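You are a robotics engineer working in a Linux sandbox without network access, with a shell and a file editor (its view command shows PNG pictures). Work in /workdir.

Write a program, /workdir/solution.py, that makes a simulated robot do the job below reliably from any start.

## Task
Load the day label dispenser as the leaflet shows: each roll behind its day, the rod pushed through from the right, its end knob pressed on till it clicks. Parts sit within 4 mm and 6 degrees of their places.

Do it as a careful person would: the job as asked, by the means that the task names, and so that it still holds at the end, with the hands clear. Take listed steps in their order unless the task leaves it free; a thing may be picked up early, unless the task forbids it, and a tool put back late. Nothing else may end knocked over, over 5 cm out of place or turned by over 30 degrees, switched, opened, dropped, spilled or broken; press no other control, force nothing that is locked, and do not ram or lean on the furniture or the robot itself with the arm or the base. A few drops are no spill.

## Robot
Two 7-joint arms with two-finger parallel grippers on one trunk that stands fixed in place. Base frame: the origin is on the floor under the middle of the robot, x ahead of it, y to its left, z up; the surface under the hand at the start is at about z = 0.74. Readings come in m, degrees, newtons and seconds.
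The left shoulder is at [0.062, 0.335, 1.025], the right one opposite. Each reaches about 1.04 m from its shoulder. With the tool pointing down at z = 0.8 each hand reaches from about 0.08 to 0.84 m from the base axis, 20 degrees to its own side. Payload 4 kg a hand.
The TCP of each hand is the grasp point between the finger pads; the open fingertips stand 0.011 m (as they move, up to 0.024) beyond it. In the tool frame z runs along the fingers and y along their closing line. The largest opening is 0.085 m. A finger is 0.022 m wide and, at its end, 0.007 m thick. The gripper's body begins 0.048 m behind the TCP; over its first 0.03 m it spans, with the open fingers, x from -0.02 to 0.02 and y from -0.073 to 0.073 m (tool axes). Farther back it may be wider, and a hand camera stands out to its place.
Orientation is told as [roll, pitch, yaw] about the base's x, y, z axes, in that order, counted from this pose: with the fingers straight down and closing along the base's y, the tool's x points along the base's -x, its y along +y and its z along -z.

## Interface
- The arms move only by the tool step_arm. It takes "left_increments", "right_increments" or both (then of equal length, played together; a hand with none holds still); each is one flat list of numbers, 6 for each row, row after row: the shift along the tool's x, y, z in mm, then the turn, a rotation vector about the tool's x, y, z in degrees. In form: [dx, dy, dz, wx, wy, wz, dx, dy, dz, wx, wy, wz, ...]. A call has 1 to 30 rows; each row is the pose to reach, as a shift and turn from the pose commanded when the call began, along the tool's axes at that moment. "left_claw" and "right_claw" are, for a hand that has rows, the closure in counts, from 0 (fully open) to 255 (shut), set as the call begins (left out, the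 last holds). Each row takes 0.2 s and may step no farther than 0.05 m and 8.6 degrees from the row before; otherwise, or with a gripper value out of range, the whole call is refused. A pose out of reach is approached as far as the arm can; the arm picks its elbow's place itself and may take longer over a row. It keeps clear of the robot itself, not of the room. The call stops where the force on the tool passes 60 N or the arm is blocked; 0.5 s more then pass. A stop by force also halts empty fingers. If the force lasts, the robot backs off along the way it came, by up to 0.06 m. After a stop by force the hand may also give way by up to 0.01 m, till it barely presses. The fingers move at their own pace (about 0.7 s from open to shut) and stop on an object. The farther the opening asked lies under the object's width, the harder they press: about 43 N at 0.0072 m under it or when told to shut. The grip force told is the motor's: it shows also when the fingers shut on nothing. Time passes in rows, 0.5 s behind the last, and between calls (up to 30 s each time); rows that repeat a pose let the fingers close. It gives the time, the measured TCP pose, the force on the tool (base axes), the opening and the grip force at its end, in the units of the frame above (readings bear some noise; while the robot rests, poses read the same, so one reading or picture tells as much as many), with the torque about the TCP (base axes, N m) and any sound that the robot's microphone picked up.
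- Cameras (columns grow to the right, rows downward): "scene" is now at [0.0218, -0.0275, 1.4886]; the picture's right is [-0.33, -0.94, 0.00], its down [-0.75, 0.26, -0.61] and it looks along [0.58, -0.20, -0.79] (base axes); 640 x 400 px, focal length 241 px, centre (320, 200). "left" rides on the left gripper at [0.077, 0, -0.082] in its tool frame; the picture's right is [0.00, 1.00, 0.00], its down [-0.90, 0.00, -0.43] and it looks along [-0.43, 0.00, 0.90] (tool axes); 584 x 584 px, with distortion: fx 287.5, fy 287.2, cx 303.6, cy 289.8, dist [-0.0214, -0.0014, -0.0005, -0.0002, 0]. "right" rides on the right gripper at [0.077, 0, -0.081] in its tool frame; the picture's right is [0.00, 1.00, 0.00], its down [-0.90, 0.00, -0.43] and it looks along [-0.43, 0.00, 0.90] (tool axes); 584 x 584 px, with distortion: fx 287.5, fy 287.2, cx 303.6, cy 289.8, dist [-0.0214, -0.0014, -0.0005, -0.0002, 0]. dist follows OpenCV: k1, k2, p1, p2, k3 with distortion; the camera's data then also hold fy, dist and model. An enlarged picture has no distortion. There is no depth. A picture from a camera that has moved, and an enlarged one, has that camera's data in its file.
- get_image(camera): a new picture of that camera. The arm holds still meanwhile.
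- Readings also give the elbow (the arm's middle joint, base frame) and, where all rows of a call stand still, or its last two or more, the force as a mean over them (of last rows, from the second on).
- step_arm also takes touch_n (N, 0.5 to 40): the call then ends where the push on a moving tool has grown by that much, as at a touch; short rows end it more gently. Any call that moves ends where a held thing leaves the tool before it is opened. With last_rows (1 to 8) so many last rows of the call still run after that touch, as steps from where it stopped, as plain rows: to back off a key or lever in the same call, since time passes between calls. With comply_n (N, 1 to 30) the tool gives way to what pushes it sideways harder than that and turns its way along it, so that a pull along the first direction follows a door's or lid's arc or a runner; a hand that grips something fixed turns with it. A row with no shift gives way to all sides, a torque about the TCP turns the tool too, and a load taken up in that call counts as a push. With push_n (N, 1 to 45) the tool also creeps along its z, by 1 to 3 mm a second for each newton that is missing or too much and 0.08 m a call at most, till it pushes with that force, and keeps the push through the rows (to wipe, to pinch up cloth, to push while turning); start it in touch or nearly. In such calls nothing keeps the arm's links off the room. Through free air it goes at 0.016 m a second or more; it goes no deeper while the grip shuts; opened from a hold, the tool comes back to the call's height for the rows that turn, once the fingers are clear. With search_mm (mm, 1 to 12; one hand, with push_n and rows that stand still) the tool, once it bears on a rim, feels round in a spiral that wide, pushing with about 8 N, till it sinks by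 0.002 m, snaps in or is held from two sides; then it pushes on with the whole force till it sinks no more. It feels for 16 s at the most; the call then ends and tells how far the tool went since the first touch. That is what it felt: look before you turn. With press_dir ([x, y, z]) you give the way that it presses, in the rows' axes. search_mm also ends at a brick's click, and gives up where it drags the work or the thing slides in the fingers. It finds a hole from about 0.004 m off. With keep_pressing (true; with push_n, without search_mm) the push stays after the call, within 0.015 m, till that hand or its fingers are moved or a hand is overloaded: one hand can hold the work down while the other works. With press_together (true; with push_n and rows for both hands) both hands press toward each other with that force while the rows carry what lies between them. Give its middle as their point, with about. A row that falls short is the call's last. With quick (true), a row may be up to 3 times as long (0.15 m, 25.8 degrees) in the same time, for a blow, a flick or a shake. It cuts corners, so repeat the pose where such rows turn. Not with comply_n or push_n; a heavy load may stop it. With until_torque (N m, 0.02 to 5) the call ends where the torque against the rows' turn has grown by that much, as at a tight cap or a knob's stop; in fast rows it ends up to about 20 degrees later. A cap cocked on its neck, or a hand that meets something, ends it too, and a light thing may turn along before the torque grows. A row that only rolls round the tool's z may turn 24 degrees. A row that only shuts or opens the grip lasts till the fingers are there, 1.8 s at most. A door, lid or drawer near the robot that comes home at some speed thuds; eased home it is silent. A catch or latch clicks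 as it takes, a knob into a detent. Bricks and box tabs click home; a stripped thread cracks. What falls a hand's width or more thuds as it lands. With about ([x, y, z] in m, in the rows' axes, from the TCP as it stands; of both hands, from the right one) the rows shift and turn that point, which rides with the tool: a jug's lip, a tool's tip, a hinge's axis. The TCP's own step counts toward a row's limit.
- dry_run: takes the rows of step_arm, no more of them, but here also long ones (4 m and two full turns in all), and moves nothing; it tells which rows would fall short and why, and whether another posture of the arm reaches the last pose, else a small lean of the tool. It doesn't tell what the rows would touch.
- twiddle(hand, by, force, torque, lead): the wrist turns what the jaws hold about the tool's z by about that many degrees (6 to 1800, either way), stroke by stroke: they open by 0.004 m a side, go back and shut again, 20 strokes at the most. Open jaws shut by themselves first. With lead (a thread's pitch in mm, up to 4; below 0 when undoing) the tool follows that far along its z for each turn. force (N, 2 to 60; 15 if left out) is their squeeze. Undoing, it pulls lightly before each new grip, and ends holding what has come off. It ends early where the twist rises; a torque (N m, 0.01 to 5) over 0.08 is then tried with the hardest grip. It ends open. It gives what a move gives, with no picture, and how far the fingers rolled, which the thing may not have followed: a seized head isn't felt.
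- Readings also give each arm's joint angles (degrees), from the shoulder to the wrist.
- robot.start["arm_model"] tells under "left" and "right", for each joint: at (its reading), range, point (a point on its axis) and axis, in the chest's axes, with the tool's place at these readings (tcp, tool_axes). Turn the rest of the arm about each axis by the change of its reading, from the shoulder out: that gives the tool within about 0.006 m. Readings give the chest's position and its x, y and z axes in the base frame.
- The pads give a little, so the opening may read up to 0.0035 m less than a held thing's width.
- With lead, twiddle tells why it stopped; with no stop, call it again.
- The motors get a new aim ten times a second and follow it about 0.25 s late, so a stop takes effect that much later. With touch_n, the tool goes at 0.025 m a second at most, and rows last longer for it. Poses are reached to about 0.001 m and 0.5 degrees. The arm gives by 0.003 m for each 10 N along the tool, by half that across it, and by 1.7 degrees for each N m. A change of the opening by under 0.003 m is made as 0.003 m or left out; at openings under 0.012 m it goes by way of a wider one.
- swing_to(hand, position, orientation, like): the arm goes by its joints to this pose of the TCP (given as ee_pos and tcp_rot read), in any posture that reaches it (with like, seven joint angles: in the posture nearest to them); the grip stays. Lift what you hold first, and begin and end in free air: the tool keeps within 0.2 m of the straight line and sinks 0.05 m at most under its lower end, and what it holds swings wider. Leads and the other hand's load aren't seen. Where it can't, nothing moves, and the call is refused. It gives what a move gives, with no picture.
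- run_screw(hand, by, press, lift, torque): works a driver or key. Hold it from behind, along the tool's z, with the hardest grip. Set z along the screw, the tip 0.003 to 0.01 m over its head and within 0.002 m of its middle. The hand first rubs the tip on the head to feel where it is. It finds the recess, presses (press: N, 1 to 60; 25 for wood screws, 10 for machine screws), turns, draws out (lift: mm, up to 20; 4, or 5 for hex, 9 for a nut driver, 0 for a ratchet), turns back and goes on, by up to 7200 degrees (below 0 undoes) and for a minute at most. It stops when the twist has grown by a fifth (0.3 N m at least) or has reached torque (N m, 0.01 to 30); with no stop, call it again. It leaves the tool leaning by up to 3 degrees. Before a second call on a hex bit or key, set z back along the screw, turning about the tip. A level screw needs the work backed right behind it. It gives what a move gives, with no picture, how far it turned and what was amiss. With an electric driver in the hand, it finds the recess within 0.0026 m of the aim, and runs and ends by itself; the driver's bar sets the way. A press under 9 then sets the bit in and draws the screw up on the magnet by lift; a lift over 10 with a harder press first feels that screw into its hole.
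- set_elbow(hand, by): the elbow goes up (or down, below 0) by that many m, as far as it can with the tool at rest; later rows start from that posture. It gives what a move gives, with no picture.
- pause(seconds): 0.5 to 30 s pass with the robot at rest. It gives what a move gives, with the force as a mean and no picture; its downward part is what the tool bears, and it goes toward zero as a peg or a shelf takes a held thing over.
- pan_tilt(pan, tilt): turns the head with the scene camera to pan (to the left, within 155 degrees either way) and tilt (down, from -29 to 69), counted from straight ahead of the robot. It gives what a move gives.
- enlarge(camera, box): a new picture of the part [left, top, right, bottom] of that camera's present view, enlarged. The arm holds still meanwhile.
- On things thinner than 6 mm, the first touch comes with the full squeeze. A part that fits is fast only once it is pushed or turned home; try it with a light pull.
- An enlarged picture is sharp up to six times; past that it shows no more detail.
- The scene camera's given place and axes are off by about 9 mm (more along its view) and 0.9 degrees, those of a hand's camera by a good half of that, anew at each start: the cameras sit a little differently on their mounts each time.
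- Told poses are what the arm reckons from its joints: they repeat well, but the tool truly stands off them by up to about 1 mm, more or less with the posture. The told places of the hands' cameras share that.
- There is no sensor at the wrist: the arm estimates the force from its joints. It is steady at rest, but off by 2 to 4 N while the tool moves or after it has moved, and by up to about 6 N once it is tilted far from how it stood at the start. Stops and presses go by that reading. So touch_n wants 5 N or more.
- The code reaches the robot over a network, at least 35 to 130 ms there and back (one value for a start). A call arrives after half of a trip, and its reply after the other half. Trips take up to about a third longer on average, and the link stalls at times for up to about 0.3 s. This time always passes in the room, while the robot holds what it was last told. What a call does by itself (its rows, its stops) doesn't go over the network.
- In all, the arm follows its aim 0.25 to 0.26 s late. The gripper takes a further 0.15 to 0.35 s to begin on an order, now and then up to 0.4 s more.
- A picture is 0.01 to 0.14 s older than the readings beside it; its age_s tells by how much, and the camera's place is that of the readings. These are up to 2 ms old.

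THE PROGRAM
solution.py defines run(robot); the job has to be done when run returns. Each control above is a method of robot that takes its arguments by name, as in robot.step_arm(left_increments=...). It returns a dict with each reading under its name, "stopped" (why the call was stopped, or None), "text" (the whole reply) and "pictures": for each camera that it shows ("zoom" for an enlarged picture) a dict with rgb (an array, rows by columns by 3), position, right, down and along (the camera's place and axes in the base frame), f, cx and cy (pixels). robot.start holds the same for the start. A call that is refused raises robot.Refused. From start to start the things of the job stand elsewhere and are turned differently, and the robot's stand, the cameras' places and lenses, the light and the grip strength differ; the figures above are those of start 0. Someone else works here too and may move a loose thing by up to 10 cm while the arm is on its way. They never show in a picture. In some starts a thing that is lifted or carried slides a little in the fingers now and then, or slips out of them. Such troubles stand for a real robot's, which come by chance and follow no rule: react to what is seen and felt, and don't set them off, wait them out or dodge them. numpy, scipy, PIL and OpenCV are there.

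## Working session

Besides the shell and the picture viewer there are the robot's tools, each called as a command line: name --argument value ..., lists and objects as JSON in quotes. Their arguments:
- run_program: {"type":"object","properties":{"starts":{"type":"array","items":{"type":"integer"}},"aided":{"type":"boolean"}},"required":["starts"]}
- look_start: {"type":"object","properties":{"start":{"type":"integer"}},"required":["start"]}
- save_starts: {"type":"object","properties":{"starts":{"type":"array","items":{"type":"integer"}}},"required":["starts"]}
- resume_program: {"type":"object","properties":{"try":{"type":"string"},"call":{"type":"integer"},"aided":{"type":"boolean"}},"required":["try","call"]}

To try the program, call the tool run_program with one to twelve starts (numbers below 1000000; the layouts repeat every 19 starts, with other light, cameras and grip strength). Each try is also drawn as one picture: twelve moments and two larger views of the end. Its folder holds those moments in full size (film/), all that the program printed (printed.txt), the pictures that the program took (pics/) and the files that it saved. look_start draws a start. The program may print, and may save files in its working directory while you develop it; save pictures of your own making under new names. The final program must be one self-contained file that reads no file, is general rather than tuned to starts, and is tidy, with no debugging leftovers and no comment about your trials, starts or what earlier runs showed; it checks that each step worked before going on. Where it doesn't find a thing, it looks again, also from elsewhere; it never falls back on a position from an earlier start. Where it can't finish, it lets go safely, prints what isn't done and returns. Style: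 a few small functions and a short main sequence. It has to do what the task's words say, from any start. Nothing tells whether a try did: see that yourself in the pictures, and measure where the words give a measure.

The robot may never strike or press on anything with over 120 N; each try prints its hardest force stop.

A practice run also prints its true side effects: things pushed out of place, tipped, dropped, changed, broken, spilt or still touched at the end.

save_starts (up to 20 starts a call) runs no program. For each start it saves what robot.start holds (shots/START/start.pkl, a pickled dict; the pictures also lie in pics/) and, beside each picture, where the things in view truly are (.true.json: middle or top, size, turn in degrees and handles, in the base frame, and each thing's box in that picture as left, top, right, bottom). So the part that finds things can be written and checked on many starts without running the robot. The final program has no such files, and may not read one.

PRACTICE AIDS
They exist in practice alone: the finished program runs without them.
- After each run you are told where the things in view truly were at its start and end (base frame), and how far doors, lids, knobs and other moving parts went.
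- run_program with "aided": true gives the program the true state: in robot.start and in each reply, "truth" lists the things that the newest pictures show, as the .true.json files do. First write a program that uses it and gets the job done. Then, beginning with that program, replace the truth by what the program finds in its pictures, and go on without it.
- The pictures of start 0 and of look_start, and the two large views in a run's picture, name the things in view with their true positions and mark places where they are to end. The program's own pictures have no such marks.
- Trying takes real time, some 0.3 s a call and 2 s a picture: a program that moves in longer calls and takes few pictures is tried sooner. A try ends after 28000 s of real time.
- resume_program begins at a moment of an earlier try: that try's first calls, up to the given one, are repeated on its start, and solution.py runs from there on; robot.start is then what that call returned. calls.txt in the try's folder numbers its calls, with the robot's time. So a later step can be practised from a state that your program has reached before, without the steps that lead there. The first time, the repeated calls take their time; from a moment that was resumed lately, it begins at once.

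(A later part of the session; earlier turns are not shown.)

```bash
cd /workdir; cat dev/vis.py
```

```text
# ---------------------------------------------------------------- shapes

def box(xs, ys, zs):
    return np.array(list(product(xs, ys, zs)), float)


def lathe(*rings):
    """A body that is round about y, from the (y, radius) of its rings."""
    return np.array([[r * np.cos(a), y, r * np.sin(a)] for y, r in rings for a in np.arange(24) * np.pi / 12])


def bay(i):
    return (3 - i) * 31.0


def tips(width):
    """How far the fingertips stand beyond the TCP."""
    return np.interp(width, [0, 25, 52, 69, 85], [24.2, 23.9, 20.8, 16.6, 11])


def gripper(width):
    """The fingers and the body as convex pieces in the tool's frame."""
    tip, y = tips(width), width / 2
    joint = box((-15, 15), (y + 1, y + 20), [tip - 40])
    side = [np.r_[joint, box((-12, 12), (y - 1, y + 9), [tip + 1])], np.r_[joint, box((-21, 21), (12, 76), [-75])]]
    return side + [body * [1, -1, 1] for body in side] + [box((-38, 38), (-45, 45), (-78, -68))]


def intrudes(T, width, hulls):
    """Whether the gripper with its camera, standing at T, reaches into any of the convex hulls."""
    pieces = gripper(width) + [CAMERA]
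    points = apply(T, np.concatenate([(p[:, None] * t + p * (1 - t)).reshape(-1, 3) for p in pieces for t in (0.25, 0.5)]))
    return any((points @ hull.equations[:, :3].T + hull.equations[:, 3]).max(1).min() < -1.1 for hull in hulls)


DAYS = {"Monday": (220, 1.1), "Tuesday": (48, 1.35), "Wednesday": (1, 1.15), "Thursday": (21, 0.62),
        "Friday": (133, 0.85), "Saturday": (25, 1.35), "Sunday": None}
CAMERA = box((50, 100), (-24, 24), (-110, -70))
STRIP = [box((-60.6, -41.4), (bay(i) - 13.9, bay(i) + 13.9), [10.4]) for i in range(7)]
STRIP_CORNERS = box((-63, -39), (-112, 112), [10.4])
TUB = box((-38, 38), (-113, 113), (10, 33))
DISPENSER = [box((-67, 46), (-115, 115), (0, 12)), box((-39, 39), (-115, 115), (0, 60))]
LABELS = [box((-63, -37), (-112, 112), [10.4]), box([-37], (-112, 112), (10, 31))]
CASE = [box((-65, 44), (-113, 113), (0, 10))] + [body * [side, side, 1] for side in (-1, 1) for body in
                                                 (box((28, 37), (-113, 113), (0, 31.5)), box((-37, 37), (107, 113), (0, 56)))]
TABLE_TOP = box((0, 1500), (-1000, 1000), (TABLE - 100, TABLE - 2))
DIVIDER = [np.r_[box((-32.5, 32.5), (-1.5, 1.5), (-66, -8)), box((-13, 13), (-1.5, 1.5), [10])]]
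DIVIDER_EDGE = [np.r_[box([32.5], (-1.5, 1.5), (-66, -8)), box([19], (-1.5, 1.5), [4.5])]]
HOLE = np.array([0, 0, -38.0])
ROLL = [lathe((-12, 25.8), (12, 25.8))]
KNOB = [lathe((-13, 12), (11, 12), (13, 10))]
ROD = [lathe((-13, 9.5), (-11, 11.5), (13, 11.5)), lathe((13, 5), (252, 5), (253, 4))]
BUSH = [lathe((0, 12))]


# ---------------------------------------------------------------- pictures

class View:
    def __init__(self, picture, mount=np.eye(4)):
        self.told = shift(*1000 * picture["position"])
        axes = np.stack([picture["right"], picture["down"], picture["along"]], 1)
        self.told[:3, :3] = Rotation.from_matrix(axes).as_matrix()
        self.pose = self.told @ mount
        self.f = np.array([picture["f"], picture.get("fy", picture["f"])])
        self.centre = np.array([picture["cx"], picture["cy"]]) - 0.5
        self.dist = np.array(picture.get("dist", np.zeros(5)), float)
        self.rgb = picture["rgb"].astype(np.float32)
        self.size = np.array(self.rgb.shape[1::-1])
        self.free = np.ones(self.rgb.shape[:2], np.uint8)

    def project(self, points, pose=None):
        q = apply(inv(self.pose if pose is None else pose), points)
        x, y = np.moveaxis(np.clip(q[..., :2] / np.maximum(q[..., 2:], 1.0), -2.5, 2.5), -1, 0)
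        k1, k2, p1, p2, _ = self.dist
        r = x * x + y * y
        s = 1 + r * (k1 + r * k2)
        bent = [x * s + 2 * p1 * x * y + p2 * (r + 2 * x * x), y * s + p1 * (r + 2 * y * y) + 2 * p2 * x * y]
        return self.centre + self.f * np.stack(bent, -1)

    def without(self, bodies, T=np.eye(4)):
        """This view with all that lies behind the convex bodies left out."""
        view = copy(self)
        view.free = self.free.copy()
        for body in bodies:
            cv2.fillConvexPoly(view.free, cv2.convexHull(self.project(apply(T, body)).round().astype(np.int32)), 0)
        return view

    def shows(self, uv):
        return cv2.remap(self.free, np.atleast_3d(uv).reshape(len(uv), -1, 2).astype(np.float32), None, cv2.INTER_NEAREST).reshape(uv.shape[:-1]) > 0

    def sample(self, uv):
        return cv2.remap(self.rgb, uv.astype(np.float32), None, cv2.INTER_LINEAR, borderMode=cv2.BORDER_REPLICATE)


def outline(view, body, T):
    """Points round a convex body's silhouette, with the outward normals that it has there in the picture."""
    uv = view.project(apply(T, body))
    a = cv2.convexHull(uv.astype(np.float32), returnPoints=False)[:, 0]
    b = np.roll(a, -1)
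    length = norm(uv[b] - uv[a], axis=1)
    counts = np.where(length > 8, np.maximum(length * np.ptp(body, axis=0).max() ** 0.5 * 8 / length.sum(), 3), 1).astype(int)
    side = np.repeat(np.arange(len(a)), counts)
    t = np.concatenate([(np.arange(n) + 1) / (n + 1) for n in counts])[:, None]
    normal = (uv[b] - uv[a])[:, ::-1] * [1, -1] / (length[:, None] + 1e-9)
    return body[a[side]] * (1 - t) + body[b[side]] * t, normal[side]


def match(view, bodies, T, reach, sign):
    """For each point of the outline the nearest strong edge within reach; sign is 1 for bodies darker than their surround."""
    points, normal = (np.concatenate(part) for part in zip(*(outline(view, body, T) for body in bodies)))
    uv = view.project(apply(T, points))
    seen = view.shows(uv)
    points, uv, normal = points[seen], uv[seen], normal[seen]
    scale = view.f[0] / np.maximum(apply(inv(view.pose) @ T, points)[:, 2], 20)
    if not len(points):
        return points, uv, normal, scale, scale
    span = np.maximum(reach * scale, 1.5)
    steps = np.arange(-np.ceil(span.max()) - 3, np.ceil(span.max()) + 3.1, 0.5)
    line = uv[:, None] + steps[:, None] * normal[:, None]
    profile = sum(view.sample(line + k * normal[:, None, ::-1] * [1, -1]) for k in (-1.5, 0, 1.5)) / 3
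    slope = 2 * gaussian_filter1d(profile, 1.6, axis=1, order=1) / (profile.mean((1, 2), keepdims=True) + 20)
    strength = (slope * sign).max(2) if sign else norm(slope, axis=2)
    crest = (strength >= np.roll(strength, 1, 1)) & (strength > np.roll(strength, -1, 1)) & (np.abs(steps) <= span[:, None])
    merit = crest * np.clip(strength - 0.015, 0, 0.25) ** 0.5 * np.exp(-(steps / span[:, None]) ** 2)
    k = merit.argmax(1).clip(1, len(steps) - 2)
    a, b, c = (strength[np.arange(len(k)), k + d] for d in (-1, 0, 1))
    offset = steps[k] + 0.25 * np.clip((a - c) / (a - 2 * b + c - 1e-9), -2, 2)
    return points, uv + offset[:, None] * normal, normal, scale, merit.max(1)


def fit(view, bodies, T, slack, reaches=(4, 2.5, 1.5, 1), sign=0):
    """The pose near T at which the bodies' outline lies on the picture's edges, and the share of the outline that does."""
    slack = np.r_[slack, 0.3]
    free, start, v = np.flatnonzero(slack), T, np.zeros(7)
    for reach in reaches:
        points, uv, normal, scale, merit = match(view, bodies, T, reach, sign)

        def misses(values):
            v[free] = values
            pixels = ((view.project(apply(start @ twist(v), points)) - uv) * normal).sum(1) + v[6]
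            return (pixels / np.maximum(scale, 1.5))[merit > 0]

        def cost(values):
            e = misses(values) / (0.25 * reach)
            return np.r_[np.sign(e) * np.sqrt(np.log1p(e * e)), values / slack[free]]

        miss = misses(least_squares(cost, v[free], method="lm", xtol=1e-3, ftol=1e-4).x)
        T = start @ twist(v)
    return T, (np.abs(miss) < 0.5).sum() / max(len(points), 25)


def best(fits):
    return max(fits, key=lambda found: found[1], default=(None, 0))


def contrast(view, bodies, T, reach, sign):
    merit = match(view, bodies, T, reach, sign)[4]
    return merit.sum() / max(len(merit), 25)


def best_fit(view, bodies, guesses, slack, sign=0):
    starts = sorted(guesses, key=lambda T: -contrast(view, bodies, T, 3, sign))[:3]
    fits = (fit(view, bodies, T, slack, sign=sign) for T in starts)
    return max(fits, key=lambda found: found[1] + contrast(view, bodies, found[0], 1, sign))


GRID = np.stack(np.meshgrid(np.arange(200.0, 1000, 2.5), np.arange(-720.0, 720, 2.5), indexing="ij"), -1)


def plan(view, height):
    """The picture of the table top laid flat at that height, in colours relative to the table's."""
    uv = view.project(np.dstack([GRID, np.full(GRID.shape[:2], TABLE + height)]))
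    rgb, seen = view.sample(uv), view.shows(uv)
    grey = rgb[seen].mean(1)
    rgb /= np.median(rgb[seen][grey >= np.median(grey)], 0)
    soft = cv2.blur(rgb, (5, 5))
    bare = seen & (np.ptp(soft, axis=2) < 0.07 * soft.mean(2)) & (soft.mean(2) > 0.7)
    patches = cv2.findContours(bare.astype(np.uint8), cv2.RETR_EXTERNAL, cv2.CHAIN_APPROX_SIMPLE)[0]
    top = np.zeros(seen.shape, np.uint8)
    for contour in sorted(patches, key=cv2.contourArea)[-1:]:
        cv2.fillConvexPoly(top, cv2.convexHull(contour), 1)
    return np.where((seen & (top > 0))[..., None], rgb, 1.0).astype(np.float32)


def likeness(rgb, colour):
    """How much each pixel has the colour, given as hue and brightness; None stands for black."""
    hue, sat, val = np.moveaxis(cv2.cvtColor(rgb, cv2.COLOR_RGB2HSV), -1, 0)
    if colour is None:
        return np.clip((0.55 - val) / 0.2, 0, 1) * np.clip((0.4 - sat) / 0.15, 0, 1)
    off = (hue - colour[0] + 180) % 360 - 180
    return np.exp(-(off / 14) ** 2 - (np.log((val + 0.01) / colour[1]) / 0.55) ** 2) * np.clip((sat - 0.25) / 0.2, 0, 1)


def peaks(maps, spots, yaws, count, gap=5):
    """The poses at which each spot lies highest on its map."""
    top, top_yaw = np.full(GRID.shape[:2], -9.0), np.zeros(GRID.shape[:2])
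    for yaw in yaws:
        total = sum(cv2.warpAffine(image, np.array([[1, 0, -y], [0, 1, -x]]), image.shape[::-1])
                    for image, (x, y, _) in zip(maps, apply(turn(z=yaw), spots) / 2.5))
        top_yaw[total > top] = yaw
        top = np.maximum(top, total)
    found, highest = [], top.max()
    while len(found) < count and top.max() > 0.3 * highest:
        i, j = np.unravel_index(top.argmax(), top.shape)
        found.append(shift(*GRID[i, j], TABLE) @ turn(z=top_yaw[i, j]))
        cv2.circle(top, (int(j), int(i)), gap, -9, -1)
    return found


def fit_strip(view, T, slack=(5, 5, 1, 0, 0, 3)):
    view = view.without([TUB], T)
    guesses = sorted((T @ shift(x, y) for x in range(-9, 10, 3) for y in (-4, 0, 4)), key=lambda G: -contrast(view, STRIP, G, 3, 1))
    return best(fit(view, STRIP, G, slack, (5, 3, 2, 1), 1) for G in guesses[:3])


def find_dispenser(view, slack=(10, 10, 5, 1, 1, 5)):
    rgb = plan(view, 10)
    maps = [cv2.blur(likeness(rgb, colour), (11, 11)) for colour in DAYS.values()]
    return best(fit_strip(view, T @ shift(51), slack) for T in peaks(maps, [[0, bay(i), 0] for i in range(7)], range(0, 360, 3), 4))


def find_patches(like, width):
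    """The places of that width that stand higher on the map than all around them."""
    n = round(width / 2.5)
    like = cv2.GaussianBlur(like, (0, 0), n / 4)
    return peaks([like - cv2.dilate(like, cv2.circle(np.zeros((2 * n + 1, 2 * n + 1), np.uint8), (n, n), n, 1))], [[0, 0, 0]], [0], 6, n)


def cover(like, eye, body, poses):
    """For each pose, how much higher the map of the table lies just inside the body's shadow than just outside."""
    rays = body @ poses[:, :3, :3].transpose(0, 2, 1) + poses[:, None, :3, 3] - eye
    cast = (eye[:2] + rays[..., :2] * (TABLE - eye[2]) / rays[..., 2:] - GRID[0, 0]) / 2.5
    rim = np.take_along_axis(cast, (cast @ lathe((0, 1)).T[::2]).argmax(1)[..., None], 1)
    side = np.roll(rim, -1, 1) - rim
    length = norm(side, axis=2) + 1e-6
    out = 1.5 * side[..., ::-1] * [1, -1] / length[..., None]
    step = sum(-sign * map_coordinates(like, (rim + t * side + sign * out).T, order=1).T for t in (0.17, 0.5, 0.83) for sign in (-1, 1))
    return (step * length).sum(1) / (length.sum(1) + 20)


def tumble(like, eye, spot, body, mark):
    """Likely poses of a body that may lie any way up, with its mark on the ray from the eye to the spot."""
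    dice = np.random.default_rng(0)
    poses = np.tile(np.eye(4), (4000, 1, 1))
    poses[:, :3, :3] = turns = Rotation.random(4000, dice).as_matrix()
    heights = dice.uniform(-60, 60, 4000).clip(0) - ((body - mark) @ turns[:, 2].T).min(0)
    poses[:, :3, 3] = spot + (eye - spot) * heights[:, None] / (eye[2] - TABLE) - turns @ mark
    poses = poses[cover(like, eye, body, poses).argsort()[-30:]]
    for size in (1, 0.7, 0.4):
        nudges = np.array([twist(v) for v in dice.normal(0, size, (60, 6)) * [3, 3, 3, 7, 7, 7]] + [np.eye(4)])
        tried = poses[:, None] @ shift(*mark) @ nudges @ shift(*-mark)
        scores = cover(like, eye, body, tried.reshape(-1, 4, 4)).reshape(30, -1)
        poses = tried[np.arange(30), scores.argmax(1)]
    return poses[scores.max(1).argsort()[:-13:-1]]


def find_strays(view, part):
    """Yields likely poses for each place that looks like the part; a divider shows by the dark hole in its bright face."""
    rgb, eye = plan(view, 0), view.pose[:3, 3]
    if part.bodies is DIVIDER:
        for T in find_patches(-rgb.min(2), 15):
            face = np.median(rgb[np.abs(norm(GRID - T[:2, 3], axis=2) - 15) < 2], 0)
            yield tumble(np.exp(-(norm(rgb / face - 1, axis=2) / 0.25) ** 2), eye, T[:3, 3], DIVIDER[0], HOLE)
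    else:
        like = likeness(rgb, part.colour)
        for T in find_patches(like, 1.1 * part.width):
            yield tumble(like, eye, T[:3, 3], part.bodies[0], np.zeros(3))


def find_stand(view):
    dark = likeness(plan(view, 8), None)
    bar = cv2.blur(dark, (25, 25)) - cv2.blur(dark, (51, 51))
    return peaks([bar] * 7, [[0, y, 0] for y in range(-105, 106, 35)], range(-90, 90, 3), 1)


def colour_at(view, T):
    """The day's colour that prevails on the roll at T."""
    near = norm(GRID - T[:2, 3], axis=2) < 20
    rgb = plan(view, T[2, 3] - TABLE + 12)[near][None]
    return max(DAYS.values(), key=lambda colour: likeness(rgb, colour).sum())


def fit_held_divider(view, T):
    """The camera sees a held divider edge-on: its sides, and its outermost corner against the dark dispenser."""
    T, support = fit(view, DIVIDER_EDGE, T, (0, 1, 0, 0.5, 0, 0), sign=-1)
    corner = -66 if apply(inv(T), view.pose[:3, 3])[0] > 32.5 else -8
    slides = np.arange(-15, 15, 0.1)
    level = view.sample(view.project(apply(T, box(32.3 + slides, [0], [corner])))[None])[0].mean(1)
    return T @ shift(slides[gaussian_filter1d(level, 2, order=1).argmin()]), support


def facing(view, T):
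    """The cosine of the angle between a part's y and the way to the camera."""
    return unit(apply(inv(T), view.pose[:3, 3]))[1]


def details(view, part, T):
    """A part's bodies with the rims of the face that it turns to the camera."""
    cosine = facing(view, T)
    if part.bodies is ROLL and abs(cosine) > 0.2:
        return ROLL + [lathe((12 * np.sign(cosine), radius)) for radius in (25.8, 14)]
    if part.bodies is DIVIDER and part.astray and abs(cosine) > 0.4:
        return DIVIDER + [lathe((1.5 * np.sign(cosine), 6.5)) + HOLE]
    return part.bodies


def measure(view, part, guesses, slack):
    """The best fit of a part; a divider counts only with a bright and even face."""
    T, support = best_fit(view, details(view, part, guesses[0]), guesses, slack, -1 if part.bodies is DIVIDER and not part.astray else 0)
    if part.bodies is DIVIDER:
        face = view.sample(view.project(apply(T, box((-25, -13, 13, 25), [0], (-55, -40, -27, -14))))[None])[0]
        even = abs(facing(view, T)) < 0.4 or np.median(norm(face / np.median(face, 0) - 1, axis=1)) < 0.2
        support *= even and face.mean() > 0.38 * np.percentile(view.rgb, 80)
    return T, support
```

```bash
cd /workdir; cat dev/hand.py
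```

```text
# ---------------------------------------------------------------- parts and grips

@dataclass(eq=False)
class Part:
    name: str
    bodies: list
    seat: np.ndarray
    width: float
    play: float
    near: tuple = (0, 0)
    colour: tuple = None
    hands: tuple = ("left", "right")
    pose: np.ndarray = None
    seen: np.ndarray = None
    astray: bool = False

    def corners(self, T):
        return apply(T, np.concatenate(self.bodies))

    def lose(self, T):
        self.pose, self.seen, self.astray = None, T, True


@dataclass(eq=False)
class Grip:
    """A hand at H in the frame of a part at T. A usual grip is one that the part can be put in its place with."""
    hand: "Hand"
    T: np.ndarray
    H: np.ndarray
    width: float
    gape: float
    usual: bool = True
    cost: float = 0


def grasp(hand, part, lean, share=1.0):
    """The usual pose of the hand on a part; the more it leans, the less deep it goes, to keep off the part's rest."""
    if part.bodies is DIVIDER:
        return turn(y=-lean) @ turn(z=180) @ DOWN @ shift(z=26 * share - 24)
    back, tilt, depth, room = (0, 0, 14, 30) if part.bodies is ROLL else (3.5, 25, 9, 23) if part.bodies is ROD else (3, 0, 6, 11)
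    room -= ((part.width + part.play) / 2 + 7) * np.sin(np.radians(abs(lean))) + 11 * np.sin(np.radians(tilt))
    return across(hand, part.width, max(min(room, depth * share), 3), back, lean, tilt)


def across(hand, width, depth, back=0.0, lean=0.0, tilt=0.0):
    """The pose of a hand that shuts along x, its fingertips that deep and its camera to its own side."""
    return (shift(y=back * hand.side) @ turn(y=-lean) @ turn(x=-tilt * hand.side) @ turn(z=180 + 90 * hand.side)
            @ DOWN @ shift(z=depth - tips(width)))


def least_lean(hand, part, *poses):
    return next((lean for lean in range(0, 45, 3) if all(hand.reaches(T @ grasp(hand, part, lean)) for T in poses)), 45)


def usual_grips(hand, part, T, seat):
    flat = part.bodies is DIVIDER
    ends = [turn(z=0), turn(z=180)] if len(part.hands) == 2 else [turn(z=0)]
    effort = least_lean(hand, part, seat)
    for end, side, lean, share in product(ends, [0] if flat else [0, 180], range(-45, 46, 3), (1, 0.6, 0.25)):
        H = grasp(hand, part, lean, share)
        if hand.name in part.hands and (not flat or lean > -16 and hand.reaches(seat @ H)):
            yield Grip(hand, T @ end @ turn(y=side), H, part.width, part.width + part.play, True, effort + 40 * (1 - share))


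def other_grips(hand, part, T):
    """Grips on a part that has fallen: a divider by its faces or by two edges, a round part across its axis."""
    if part.bodies is DIVIDER:
        deep = (4.5, 3, 1.5, 0, -1.5)
        jaws = [(T, shift(z=-33), 3, (-16, -22), 100), (T, shift(z=-28) @ turn(x=90), 76, deep, 125)]
        jaws += [(T, shift(z=z) @ turn(z=90), 65, deep, cost) for z, cost in ((-40, 100), (-22, 110), (-55, 110))]
    else:
        jaws = [(T @ turn(y=angle), turn(x=90), part.width, (0, -4), 100) for angle in range(0, 180, 15) if part.bodies is not ROD]
    for pose, J, width, depths, cost in jaws:
        for angle, spin, depth in product(range(0, 360, 15), (0, 180), depths):
            H = J @ turn(y=angle) @ turn(z=spin) @ shift(z=depth - tips(width))
            yield Grip(hand, pose, H, width, min(width + 14, 85), False, cost + 4 * (depths[0] - depth))


def meeting(left, right):
    """How a part must be turned so that two hands on it come from above, each from its own side."""
    up, aside = -unit(left[:3, 2] + right[:3, 2] + 1e-6), unit(right[:3, 2] - left[:3, 2] + 1e-6)
    T = np.eye(4)
    T[:3, :3] = np.cross(aside, up), aside, up
    return T


# ---------------------------------------------------------------- hands

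class Hand:
    def __init__(self, robot, name):
        self.robot, self.name = robot, name
        self.side = 1 if name == "left" else -1
        self.shoulder = np.array([62.0, 335.0 * self.side, 1025.0])
        self.rest = shift(380, 440 * self.side, 980) @ turn(z=180) @ DOWN
        self.other = self.part = self.grip = self.held = None
        self.read(robot.pause(seconds=0.5))
        self.whole = View(robot.get_image(camera=name)["pictures"][name])
        self.lens = inv(self.pose) @ self.whole.told
        self.mount = np.eye(4)

    def read(self, reply):
        angles = Rotation.from_euler("xyz", reply[self.name + "_tcp_rot"], degrees=True).as_rotvec(degrees=True)
        self.aim = self.pose = twist(np.r_[1000 * np.array(reply[self.name + "_ee_pos"]), angles]) @ DOWN
        self.opening = 1000 * reply[self.name + "_opening"]

    def check(self, reply):
        """Raises Slipped if the fingers have lost their part."""
        told = f"({self.name} hand): the held thing left" in str(reply["stopped"])
        if self.part and (told or 1000 * reply[self.name + "_opening"] < max(self.grip.width - 5, 1.2)):
            self.part.lose(self.pose @ self.held)
            self.part = None
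            raise Slipped

    def reaches(self, T):
        return all(norm(apply(T, [0, 0, z]) - self.shoulder) < 715 for z in (-310, -360))

    def strain(self, T):
        """How awkward a pose is; infinite for one that the arm can't take."""
        slant, spin = between(T[:3, 2], DOWN[:3, 2]), between(T[:2, 0] + 1e-6, (T[:3, 3] - self.shoulder)[:2])
        return slant + max(spin - 120, 0) if slant < 56 and spin < 155 and self.reaches(T) else np.inf

    def play(self, path, width=None, **options):
        """Goes through the poses, a row for each, unless it is stopped."""
        if width is not None:
            options[self.name + "_claw"] = int(np.clip(3 * (85 - width), 0, 255))
        for i in range(0, len(path), 30):
            rows = [float(v) for T in path[i:i + 30] for v in untwist(inv(self.aim) @ T)]
            reply = self.robot.step_arm(**{self.name + "_increments": rows}, **options)
            self.read(reply)
            self.check(reply)
            self.other.check(reply)
            if reply["stopped"]:
                return
            goal = path[i:i + 30][-1]
            if apart(goal, self.pose) < 2.5:
                self.aim = goal @ twist(0.3 * untwist(inv(goal) @ self.pose))

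    def move(self, *poses, step=40.0, **options):
        path = []
        for last, goal in zip((self.aim,) + poses, poses):
            way = untwist(inv(last) @ goal)
            n = int(max(norm(way[:3]) / step, norm(way[3:]) / 8.0)) + 1
            path += [last @ twist(way * (i + 1) / n) for i in range(n)]
        self.play(path, **options)

    def safe_height(self):
        """The height at which the hand and what it holds pass over all that stands on the table."""
        hang = self.pose[2, 3] - self.part.corners(self.pose @ self.held)[:, 2].min() if self.part else 0
        return TABLE + max(125, 102 + hang)

    def travel(self, goal, **options):
        """Up, across and down to the goal; the wrist turns the way that keeps it off its stops."""
        up, over = (shift(z=max(self.safe_height() - T[2, 3], 0)) @ T for T in (self.pose, goal))
        far = norm(untwist(inv(up) @ over)[3:]) > 130 or up[1, 0] * over[1, 0] < 0 > up[0, 0] + over[0, 0]
        self.move(up, *[shift(*(up + over)[:3, 3] / 2) @ turn(z=180) @ DOWN] * bool(far), over, goal, **options)

    def park(self):
        if apart(self.pose, self.rest) > 10:
            self.travel(self.rest)

    def unwind(self):
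        self.read(self.robot.swing_to(hand=self.name, position=list(self.rest[:3, 3] / 1000), orientation=[0, 0, 180],
                                      like=[0, 20, 0, 90, 0, 70, 0]))

    def facing(self, T, distance):
        """The pose from which the camera looks along the -z of T at its origin."""
        return T @ DOWN @ shift(0.15 * distance, 0, -distance) @ shift(*-self.lens[:3, 3])

    def vantage(self, target, distance, spin=180, lean=0):
        """A pose in reach from which the camera looks down on the target."""
        axis = unit((target - self.shoulder)[1::-1] * [1, -1])
        for angle in range(lean, 60, 3):
            T = self.facing(shift(*target) @ turn(*angle * axis) @ turn(z=spin), distance)
            T[2, 3] = max(T[2, 3], self.safe_height())
            if self.reaches(T):
                break
        return T

    def look(self, points=None, margin=10):
        """A picture from the hand's camera, enlarged round the points if any are given."""
        if points is None:
            picture = self.robot.get_image(camera=self.name)["pictures"][self.name]
        else:
            around = (points[:, None] + box(*[(-margin, margin)] * 3)).reshape(-1, 3)
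            uv = self.whole.project(around, self.pose @ self.lens @ self.mount).clip(0, self.whole.size)
            half = max(np.ptp(uv, axis=0).max() / 2, 48)
            middle = ((uv.min(0) + uv.max(0)) / 2).clip(half, self.whole.size - half)
            picture = self.robot.enlarge(camera=self.name, box=[int(v) for v in np.r_[middle - half, middle + half]])["pictures"]["zoom"]
        view = View(picture, self.mount).without(gripper(self.opening), self.pose)
        return view.without(gripper(self.other.opening), self.other.pose) if self.other.part else view

    def survey(self, points=None, margin=10):
        """Like look, but without what the hand holds."""
        view = self.look(points, margin)
        return view.without(self.part.bodies, self.pose @ self.held) if self.part else view

    def poise(self, grip):
        self.travel(grip.T @ grip.H @ shift(z=-50), width=grip.gape)

    def seize(self, part, grip):
        """From the poise, shuts the fingers on the part; backs off again if they don't find it."""
        goal = grip.T @ grip.H
        self.move(goal @ shift(z=-35), width=grip.gape)
        self.move(goal, step=5, touch_n=8)
        log('reach', part.name, inv(goal) @ self.pose)
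        if apart(self.pose, goal) < 4:
            self.play([self.aim], grip.width - 8)
            log('grip', self.opening)
            if -2 < self.opening - grip.width < (0.7 if part.bodies is KNOB else 1.5):
                self.part, self.grip, self.held = part, grip, inv(self.pose) @ grip.T
                return True
            self.play([self.aim], grip.gape)
        self.move(self.pose @ shift(z=-50), step=15)
        return False

    def release(self):
        self.part = None
        self.play([self.aim], self.grip.width + 8)
        self.move(self.pose @ shift(z=-45), step=12)

    def let_go(self):
        """Sets what it holds down where it was taken from."""
        if self.part and apart(self.pose @ self.held, self.grip.T) > 12:
            source = self.grip.T @ self.grip.H
            self.travel(shift(z=35) @ source)
            self.move(source, step=5, touch_n=7)
        if self.part:
            self.part.pose = self.pose @ self.held
            self.release()

    def holding(self, T):
        """The hand's pose that puts the held part at T."""
        return T @ inv(self.held)

    def slides(self):
        """The poses that the held part may have slid to."""
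        pad = self.pose @ shift(z=tips(self.grip.width) - 8)
        return [pad @ twist([x, 0, z, 0, angle, 0]) @ inv(pad) @ self.pose @ self.held
                for x in (0, -5, 5) for z in (0, -4, 4, 8, 12, 16, 20, 25) for angle in (0, -5, 5, -12, 12)]

    def feed(self, T, way, step):
        """Pushes the held part along the way to T for as long as it keeps going; gives how far short it stays."""
        before, short = np.inf, (T - self.pose @ self.held)[:3, 3] @ way
        while 0.7 < short < before - 1.5:
            self.move(self.holding(T), step=step, touch_n=7)
            before, short = short, (T - self.pose @ self.held)[:3, 3] @ way
        return short
```

```bash
cd /workdir; sed -n 1,270p dev/job.py
```

```text
# ---------------------------------------------------------------- the job

LEVEL, FREE = (6, 6, 0.5, 0, 0, 8), (8, 8, 8, 12, 12, 12)
HOPS = sorted(product((0, -1.3, 1.3), repeat=2), key=norm) + [(0, -2.6), (2.6, 0), (0, 2.6), (-2.6, 0)]
VIEWPOINTS = [(-10, -230), (-10, 200), (-150, 150), (100, -300), (100, 250), (-150, -300), (-50, 0), (-50, 450), (-50, -480)]
CALIBRATION = [(-50, 0, 320, 180, 0), (-50, 90, 240, 180, 0), (-50, -90, 240, 180, 0), (-50, 0, 260, 180, 28), (-160, 0, 220, 90, 0),
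               (-50, 0, 260, 90, 28), (-50, 0, 330, 180, 0), (0, 0, 220, 270, 0), (-50, 0, 260, 270, 28)]


class Job:
    def __init__(self, robot):
        self.robot, self.dice = robot, np.random.default_rng(0)
        self.hands = self.left, self.right = Hand(robot, "left"), Hand(robot, "right")
        self.left.other, self.right.other = self.right, self.left
        self.case = Part("dispenser", CASE, np.eye(4), 74, 11)
        self.dividers = [Part(f"divider {i + 1}", DIVIDER, shift(0, bay(i + 0.5), 76), 3, 20, (-80, -280)) for i in range(6)]
        self.rolls = [Part(f"{day} roll", ROLL, shift(0, bay(i), 35.5), 51, 20, (-140, 110), DAYS[day]) for i, day in enumerate(DAYS)]
        self.rod = Part("rod", ROD, shift(0, -126, 38), 23, 16, (80, -240), None, ("right",))
        self.knob = Part("knob", KNOB, shift(0, 126, 38), 24, 11, (30, 220), DAYS["Wednesday"], ("left",))
        self.parts = self.dividers + self.rolls + [self.rod, self.knob]
        self.waiting = list(self.parts)
        self.base, self.home = shift(580, 0, TABLE), None

    def call(self, hand):
        """Gives the hand the table to itself."""
        if not hand.other.part:
            hand.other.park()
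        return hand

    def nearest(self, point):
        return self.call(min(self.hands, key=lambda hand: norm(point - hand.shoulder)))

    def let_go(self):
        for hand in self.hands:
            with suppress(Slipped):
                hand.let_go()

    # ------------------------------------------------------------ the dispenser

    def overlook(self, first, only=None):
        """Yields a hand and its view from one high place after another, beginning near the first."""
        for place in [first[:2, 3]] + [self.base[:2, 3] + offset for offset in VIEWPOINTS]:
            spot = np.r_[place + self.dice.uniform(-25, 25, 2), TABLE]
            hand = only or self.nearest(spot)
            hand.travel(hand.vantage(spot, 440), width=None if hand.part else 85)
            yield hand, hand.survey()

    def seek_dispenser(self, only=None):
        for _, view in self.overlook(self.base, only):
            T, support = find_dispenser(view)
            log('seek D', support, T)
            if support > 0.65:
                self.base = shift(*T[:2, 3], TABLE) @ turn(z=heading(T))
                return
        raise Unfinished("the dispenser is nowhere to be seen")

    def see_strip(self, hand):
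        view = hand.survey(apply(self.base, STRIP_CORNERS))
        for part in self.dividers:
            view = view if part in self.waiting else view.without(DIVIDER, self.base @ part.seat)
        return fit_strip(view, self.base)

    def sight(self, hand, spin=180):
        """Measures the dispenser with the hand that is to work on it."""
        for _ in range(3):
            hand.travel(hand.vantage(apply(self.base, [-51, 0, 10]), 220, spin + heading(forward(self.base))))
            T, support = self.see_strip(hand)
            log('sight', hand.name, support, T)
            if support > 0.8:
                self.base = T
                return
            self.seek_dispenser(hand)
        raise Unfinished("the dispenser can't be measured")

    def calibrate(self, hand):
        """Finds how the camera sits on the hand from views of the day strip."""
        views = []
        for x, y, distance, spin, lean in CALIBRATION:
            hand.travel(hand.vantage(apply(self.base, [x, y, 10]), distance, spin, lean))
            views.append(hand.look(apply(self.base, STRIP_CORNERS), 20))
        start, v = self.base, np.zeros(10)

        def misses(v):
            corners = apply(start @ twist([*v[6:9], 0, 0, v[9]]), STRIP_CORNERS)
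            errors = [(view.project(corners, view.told @ twist(v[:6])) - uv).ravel() * 700 / view.f[0] for view, uv in seen]
            return np.concatenate(errors + [v[:6] / [5, 5, 8, 0.5, 0.5, 0.5], [start[2, 3] + v[8] - TABLE]])

        for _ in range(2):
            fits = (fit_strip(view, self.base, (10, 10, 10, 1, 1, 3)) for view in views)
            fits = [found if found[1] > 0.9 else find_dispenser(view) for view, found in zip(views, fits)]
            seen = [(view, view.project(apply(T, STRIP_CORNERS))) for view, (T, support) in zip(views, fits) if support > 0.85]
            v = least_squares(misses, v, loss="soft_l1").x
            hand.mount, self.base = twist(v[:6]), start @ twist([*v[6:9], 0, 0, v[9]])
            for view in views:
                view.pose = view.told @ hand.mount
            log('mount', hand.name, v, len(seen), misses(v).std())
        return len(seen) > 5 and misses(v).std() < 2.5

    def prepare(self):
        T, support = best(find_dispenser(View(self.robot.start["pictures"][hand.name])) for hand in self.hands)
        for hand in self.hands:
            hand.unwind()
        if support > 0.65:
            self.base = shift(*T[:2, 3], TABLE) @ turn(z=heading(T))
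        else:
            self.seek_dispenser()
        for hand in self.hands:
            if not (self.calibrate(self.call(hand)) or self.seek_dispenser(hand) or self.calibrate(hand)):
                raise Unfinished("the cameras can't be calibrated")

    def hold_case(self, hand, y, *goals):
        """Grips the dispenser across its walls, so that the arm also reaches it at the goals."""
        ways = (shift(0, y, 20) @ across(hand, 74, 0, tilt=tilt) for tilt in (0, 10, 20, 30))
        H = min(ways, key=lambda H: min(max(hand.strain(T @ H) for T in (self.base, *goals)), 999 + H[2, 2]))
        grip = Grip(hand, self.base, H, 74, 85)
        hand.poise(grip)
        return hand.seize(self.case, grip)

    def align(self):
        """Turns the dispenser to face the robot, and so that the rod's own rest is out of the rod's way."""
        self.seek(self.rod)
        saddles = apply(self.rod.pose, [[0, 40, 0], [0, 207, 0]])

        def clear(T, margin):
            return all(abs(x) > margin or not -415 < y < -110 for x, y, _ in apply(inv(T), saddles))

        for _ in range(3):
            if abs(heading(self.base)) < 90 and clear(self.base, 33):
                return
            goals = [forward(self.base) @ turn(z=angle) for angle in sorted(range(-24, 25), key=abs)]
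            goal = next((T for T in goals if clear(T, 38)), goals[0])
            log('align', self.base, goal)
            hand = self.nearest(self.base[:3, 3])
            self.sight(hand)
            with suppress(Slipped):
                if self.hold_case(hand, 0, goal):
                    if abs(heading(self.base)) > 90:
                        hand.travel(hand.holding(shift(z=12) @ goal), step=20)
                        hand.feed(goal, DOWN[:3, 2], 2)
                    else:
                        hand.move(*(hand.holding(self.base @ twist(untwist(inv(self.base) @ goal) * t)) for t in np.arange(1, 9) / 8))
                    self.base = goal
                    hand.release()
            self.sight(hand)

    # ------------------------------------------------------------ finding the parts

    def vacant(self, T):
        """Whether no part is known to be at T."""
        return all(part.pose is None or apart(part.pose, T) > 14 for part in self.parts)

    def spot_dividers(self, hand, view, parts):
        for stand in find_stand(view):
            close = hand.survey(apply(stand, box((-35, 35), (-145, 145), (0, 84))))
            fits = [measure(close, parts[-1], [stand @ shift(x, y + dy, 74) for x in (-14, -7, 0, 7) for dy in range(0, 42, 3)], LEVEL)
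                    for y in range(105, -148, -42)]
            log('dividers', [(T[:2, 3], q) for T, q in fits])
            for T, support in fits:
                if parts and support > 0.7 and self.vacant(T):
                    parts.pop(0).pose = T

    def resting(self, hand, view, part):
        """Yields fits of a round part that lies level, as it does on its rest."""
        width, height, yaws = ((24, 27, range(0, 360, 2)) if part is self.rod else (24, 20, range(0, 360, 15)) if part is self.knob else
                               (48, 33.5, range(-90, 90, 15)))
        for height in [height, 11.5] if part is self.rod and part.astray else [height]:
            for spot in find_patches(likeness(plan(view, height), part.colour), width):
                spot = spot @ shift(z=height)
                T, _ = best_fit(view, part.bodies, [spot @ turn(z=yaw) for yaw in yaws], LEVEL)
                close = hand.survey(np.r_[part.corners(T), part.corners(spot)])
                if part is self.rod:
                    guesses = [T @ shift(x, y) @ turn(z=yaw) for x in (-3, 0, 3) for y in (-4, 0, 4) for yaw in np.arange(-3, 3.1, 0.5)]
                else:
                    guesses = [T] + [spot @ shift(x, y) @ turn(z=yaw) for x, y in product(range(-12, 13, 4), repeat=2) for yaw in yaws]
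                yield measure(close, part, [best_fit(close, part.bodies, guesses, LEVEL)[0]], FREE if part.astray else LEVEL)

    def fallen(self, hand, view, part):
        """Yields fits of a part that lies any way up."""
        for guesses in find_strays(view, part):
            close = hand.survey(part.corners(guesses[0]), 20)
            fits = (measure(close, part, [guess], FREE) for guess in guesses)
            yield from sorted((found for found in fits if part.bodies is not DIVIDER or abs(facing(view, found[0])) > 0.4), key=lambda found: -found[1])[:1]

    def likeliest(self, view, part, fits):
        """The first sure fit, or else the best, among those that no other part accounts for."""
        found = []
        for T, support in fits:
            log('spot', part.name, support, T)
            if self.vacant(T) and (part.bodies is not ROLL or colour_at(view, T) == part.colour):
                found.append((T, support))
                if support > 0.86:
                    break
        return best(found)

    def seek(self, wanted):
        """Looks about until it knows where the wanted part is, and notes the others of its kind on the way."""
        usual = forward(self.base) @ shift(*wanted.near)
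        for tried, (hand, view) in enumerate(self.overlook(usual if wanted.seen is None else wanted.seen)):
            wanted.astray |= tried > 3
            missing = [part for part in self.waiting if part.bodies is wanted.bodies and part.pose is None]
            beside = view.without(DISPENSER, self.base)
            if wanted.bodies is DIVIDER:
                self.spot_dividers(hand, beside, missing)
            for part in missing * (wanted.bodies is not DIVIDER):
                T, support = self.likeliest(view, part, self.resting(hand, beside, part))
                part.pose = upright(T) if support > 0.78 else None
            if wanted.pose is None and wanted.astray and wanted is not self.rod:
                T, support = self.likeliest(view, wanted, self.fallen(hand, view.without(LABELS, self.base), wanted))
                if support > 0.6:
                    hand.travel(hand.vantage(wanted.corners(T).mean(0), 190))
                    T, support = self.refine(hand, wanted, T)
                    log('study', wanted.name, support, T)
                    wanted.pose = T if support > 0.72 else None
            if wanted.pose is not None:
                return
        raise Unfinished(f"the {wanted.name} is nowhere to be seen")

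    # ------------------------------------------------------------ taking them up

    def grips(self, hand, part, T):
        return [*usual_grips(hand, part, T, self.base @ part.seat), *(other_grips(hand, part, T) if part.astray else ())]

    def choose(self, part, hands, failed):
        """The easiest grip on the part that has room and is unlike those that failed."""
        bodies = [apply(other.pose, body) for other in self.parts if other is not part and other.pose is not None for body in other.bodies]
        hulls = [ConvexHull(body) for body in bodies + [apply(self.base, body) for body in CASE] + [TABLE_TOP]]
        T = part.pose if part.bodies is DIVIDER else upright(part.pose)
        grips = [grip for hand in hands for grip in self.grips(hand, part, T)]
        for grip in grips:
            G = grip.T @ grip.H
            grip.cost += grip.hand.strain(G) + norm(G[:3, 3] - grip.hand.shoulder) / 100
            grip.cost += 40 * sum(abs(G[:3, 1] @ F[:3, 1]) > 0.9 and G[:3, 2] @ F[:3, 2] > 0.98 and apart(G, F) < 12 for F in failed)
        return next((grip for grip in sorted(grips, key=lambda grip: grip.cost) if grip.cost < np.inf
                     and not any(intrudes(grip.T @ grip.H, width, hulls) for width in (grip.gape, grip.width))), None)

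    def refine(self, hand, part, T):
        """Measures a part closely from the poise."""
        guesses = [T @ twist([x, y, 0, 0, 0, angle]) for x in (0, -4, 4) for y in (0, -2, 2, -4, 4, -6, 6) for angle in (0, -4, 4)]
        return measure(hand.look(part.corners(T)), part, guesses, FREE if part.astray else (4, 4, 1, 0, 0, 4))

    def dislodge(self, part):
        """Draws a divider that lies awkwardly down its slope with the fingertips. Any part is looked for anew."""
        T = part.pose
        normal = T[:3, 1] * np.sign(T[2, 1])
        if part.bodies is DIVIDER and normal[2] > 0.7:
            way = unit(np.r_[normal[:2] + self.dice.normal(0, 0.03, 2), 0])
            spot = apply(T, [0, 0, -26]) + 12 * np.cross(normal, np.cross(way, normal))
            hand = self.nearest(spot)
            H = next(H for H in (shift(*spot) @ turn(y=-lean) @ turn(z=180) @ DOWN @ shift(z=-tips(0)) for lean in range(0, 90, 5)) if hand.reaches(H))
            hand.travel(shift(z=20) @ H, width=12)
            hand.move(shift(z=-10) @ H, step=3, touch_n=6)
            log('drag', inv(H) @ hand.pose, way)
            hand.move(shift(*50 * way) @ hand.pose, step=3, push_n=7)
            log('dragged', inv(H) @ hand.pose)
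            hand.move(shift(z=30) @ hand.pose)
        part.lose(T)

    def pick(self, part):
        """Takes the part up in a usual grip and gives the hand that holds it."""
        failed, sighted = [], None
        for _ in range(9):
            if part.pose is None:
                self.seek(part)
            grip = self.choose(part, self.hands, failed)
            if grip is None:
                log('no grip', part.name, part.pose)
                self.dislodge(part)
                continue
```

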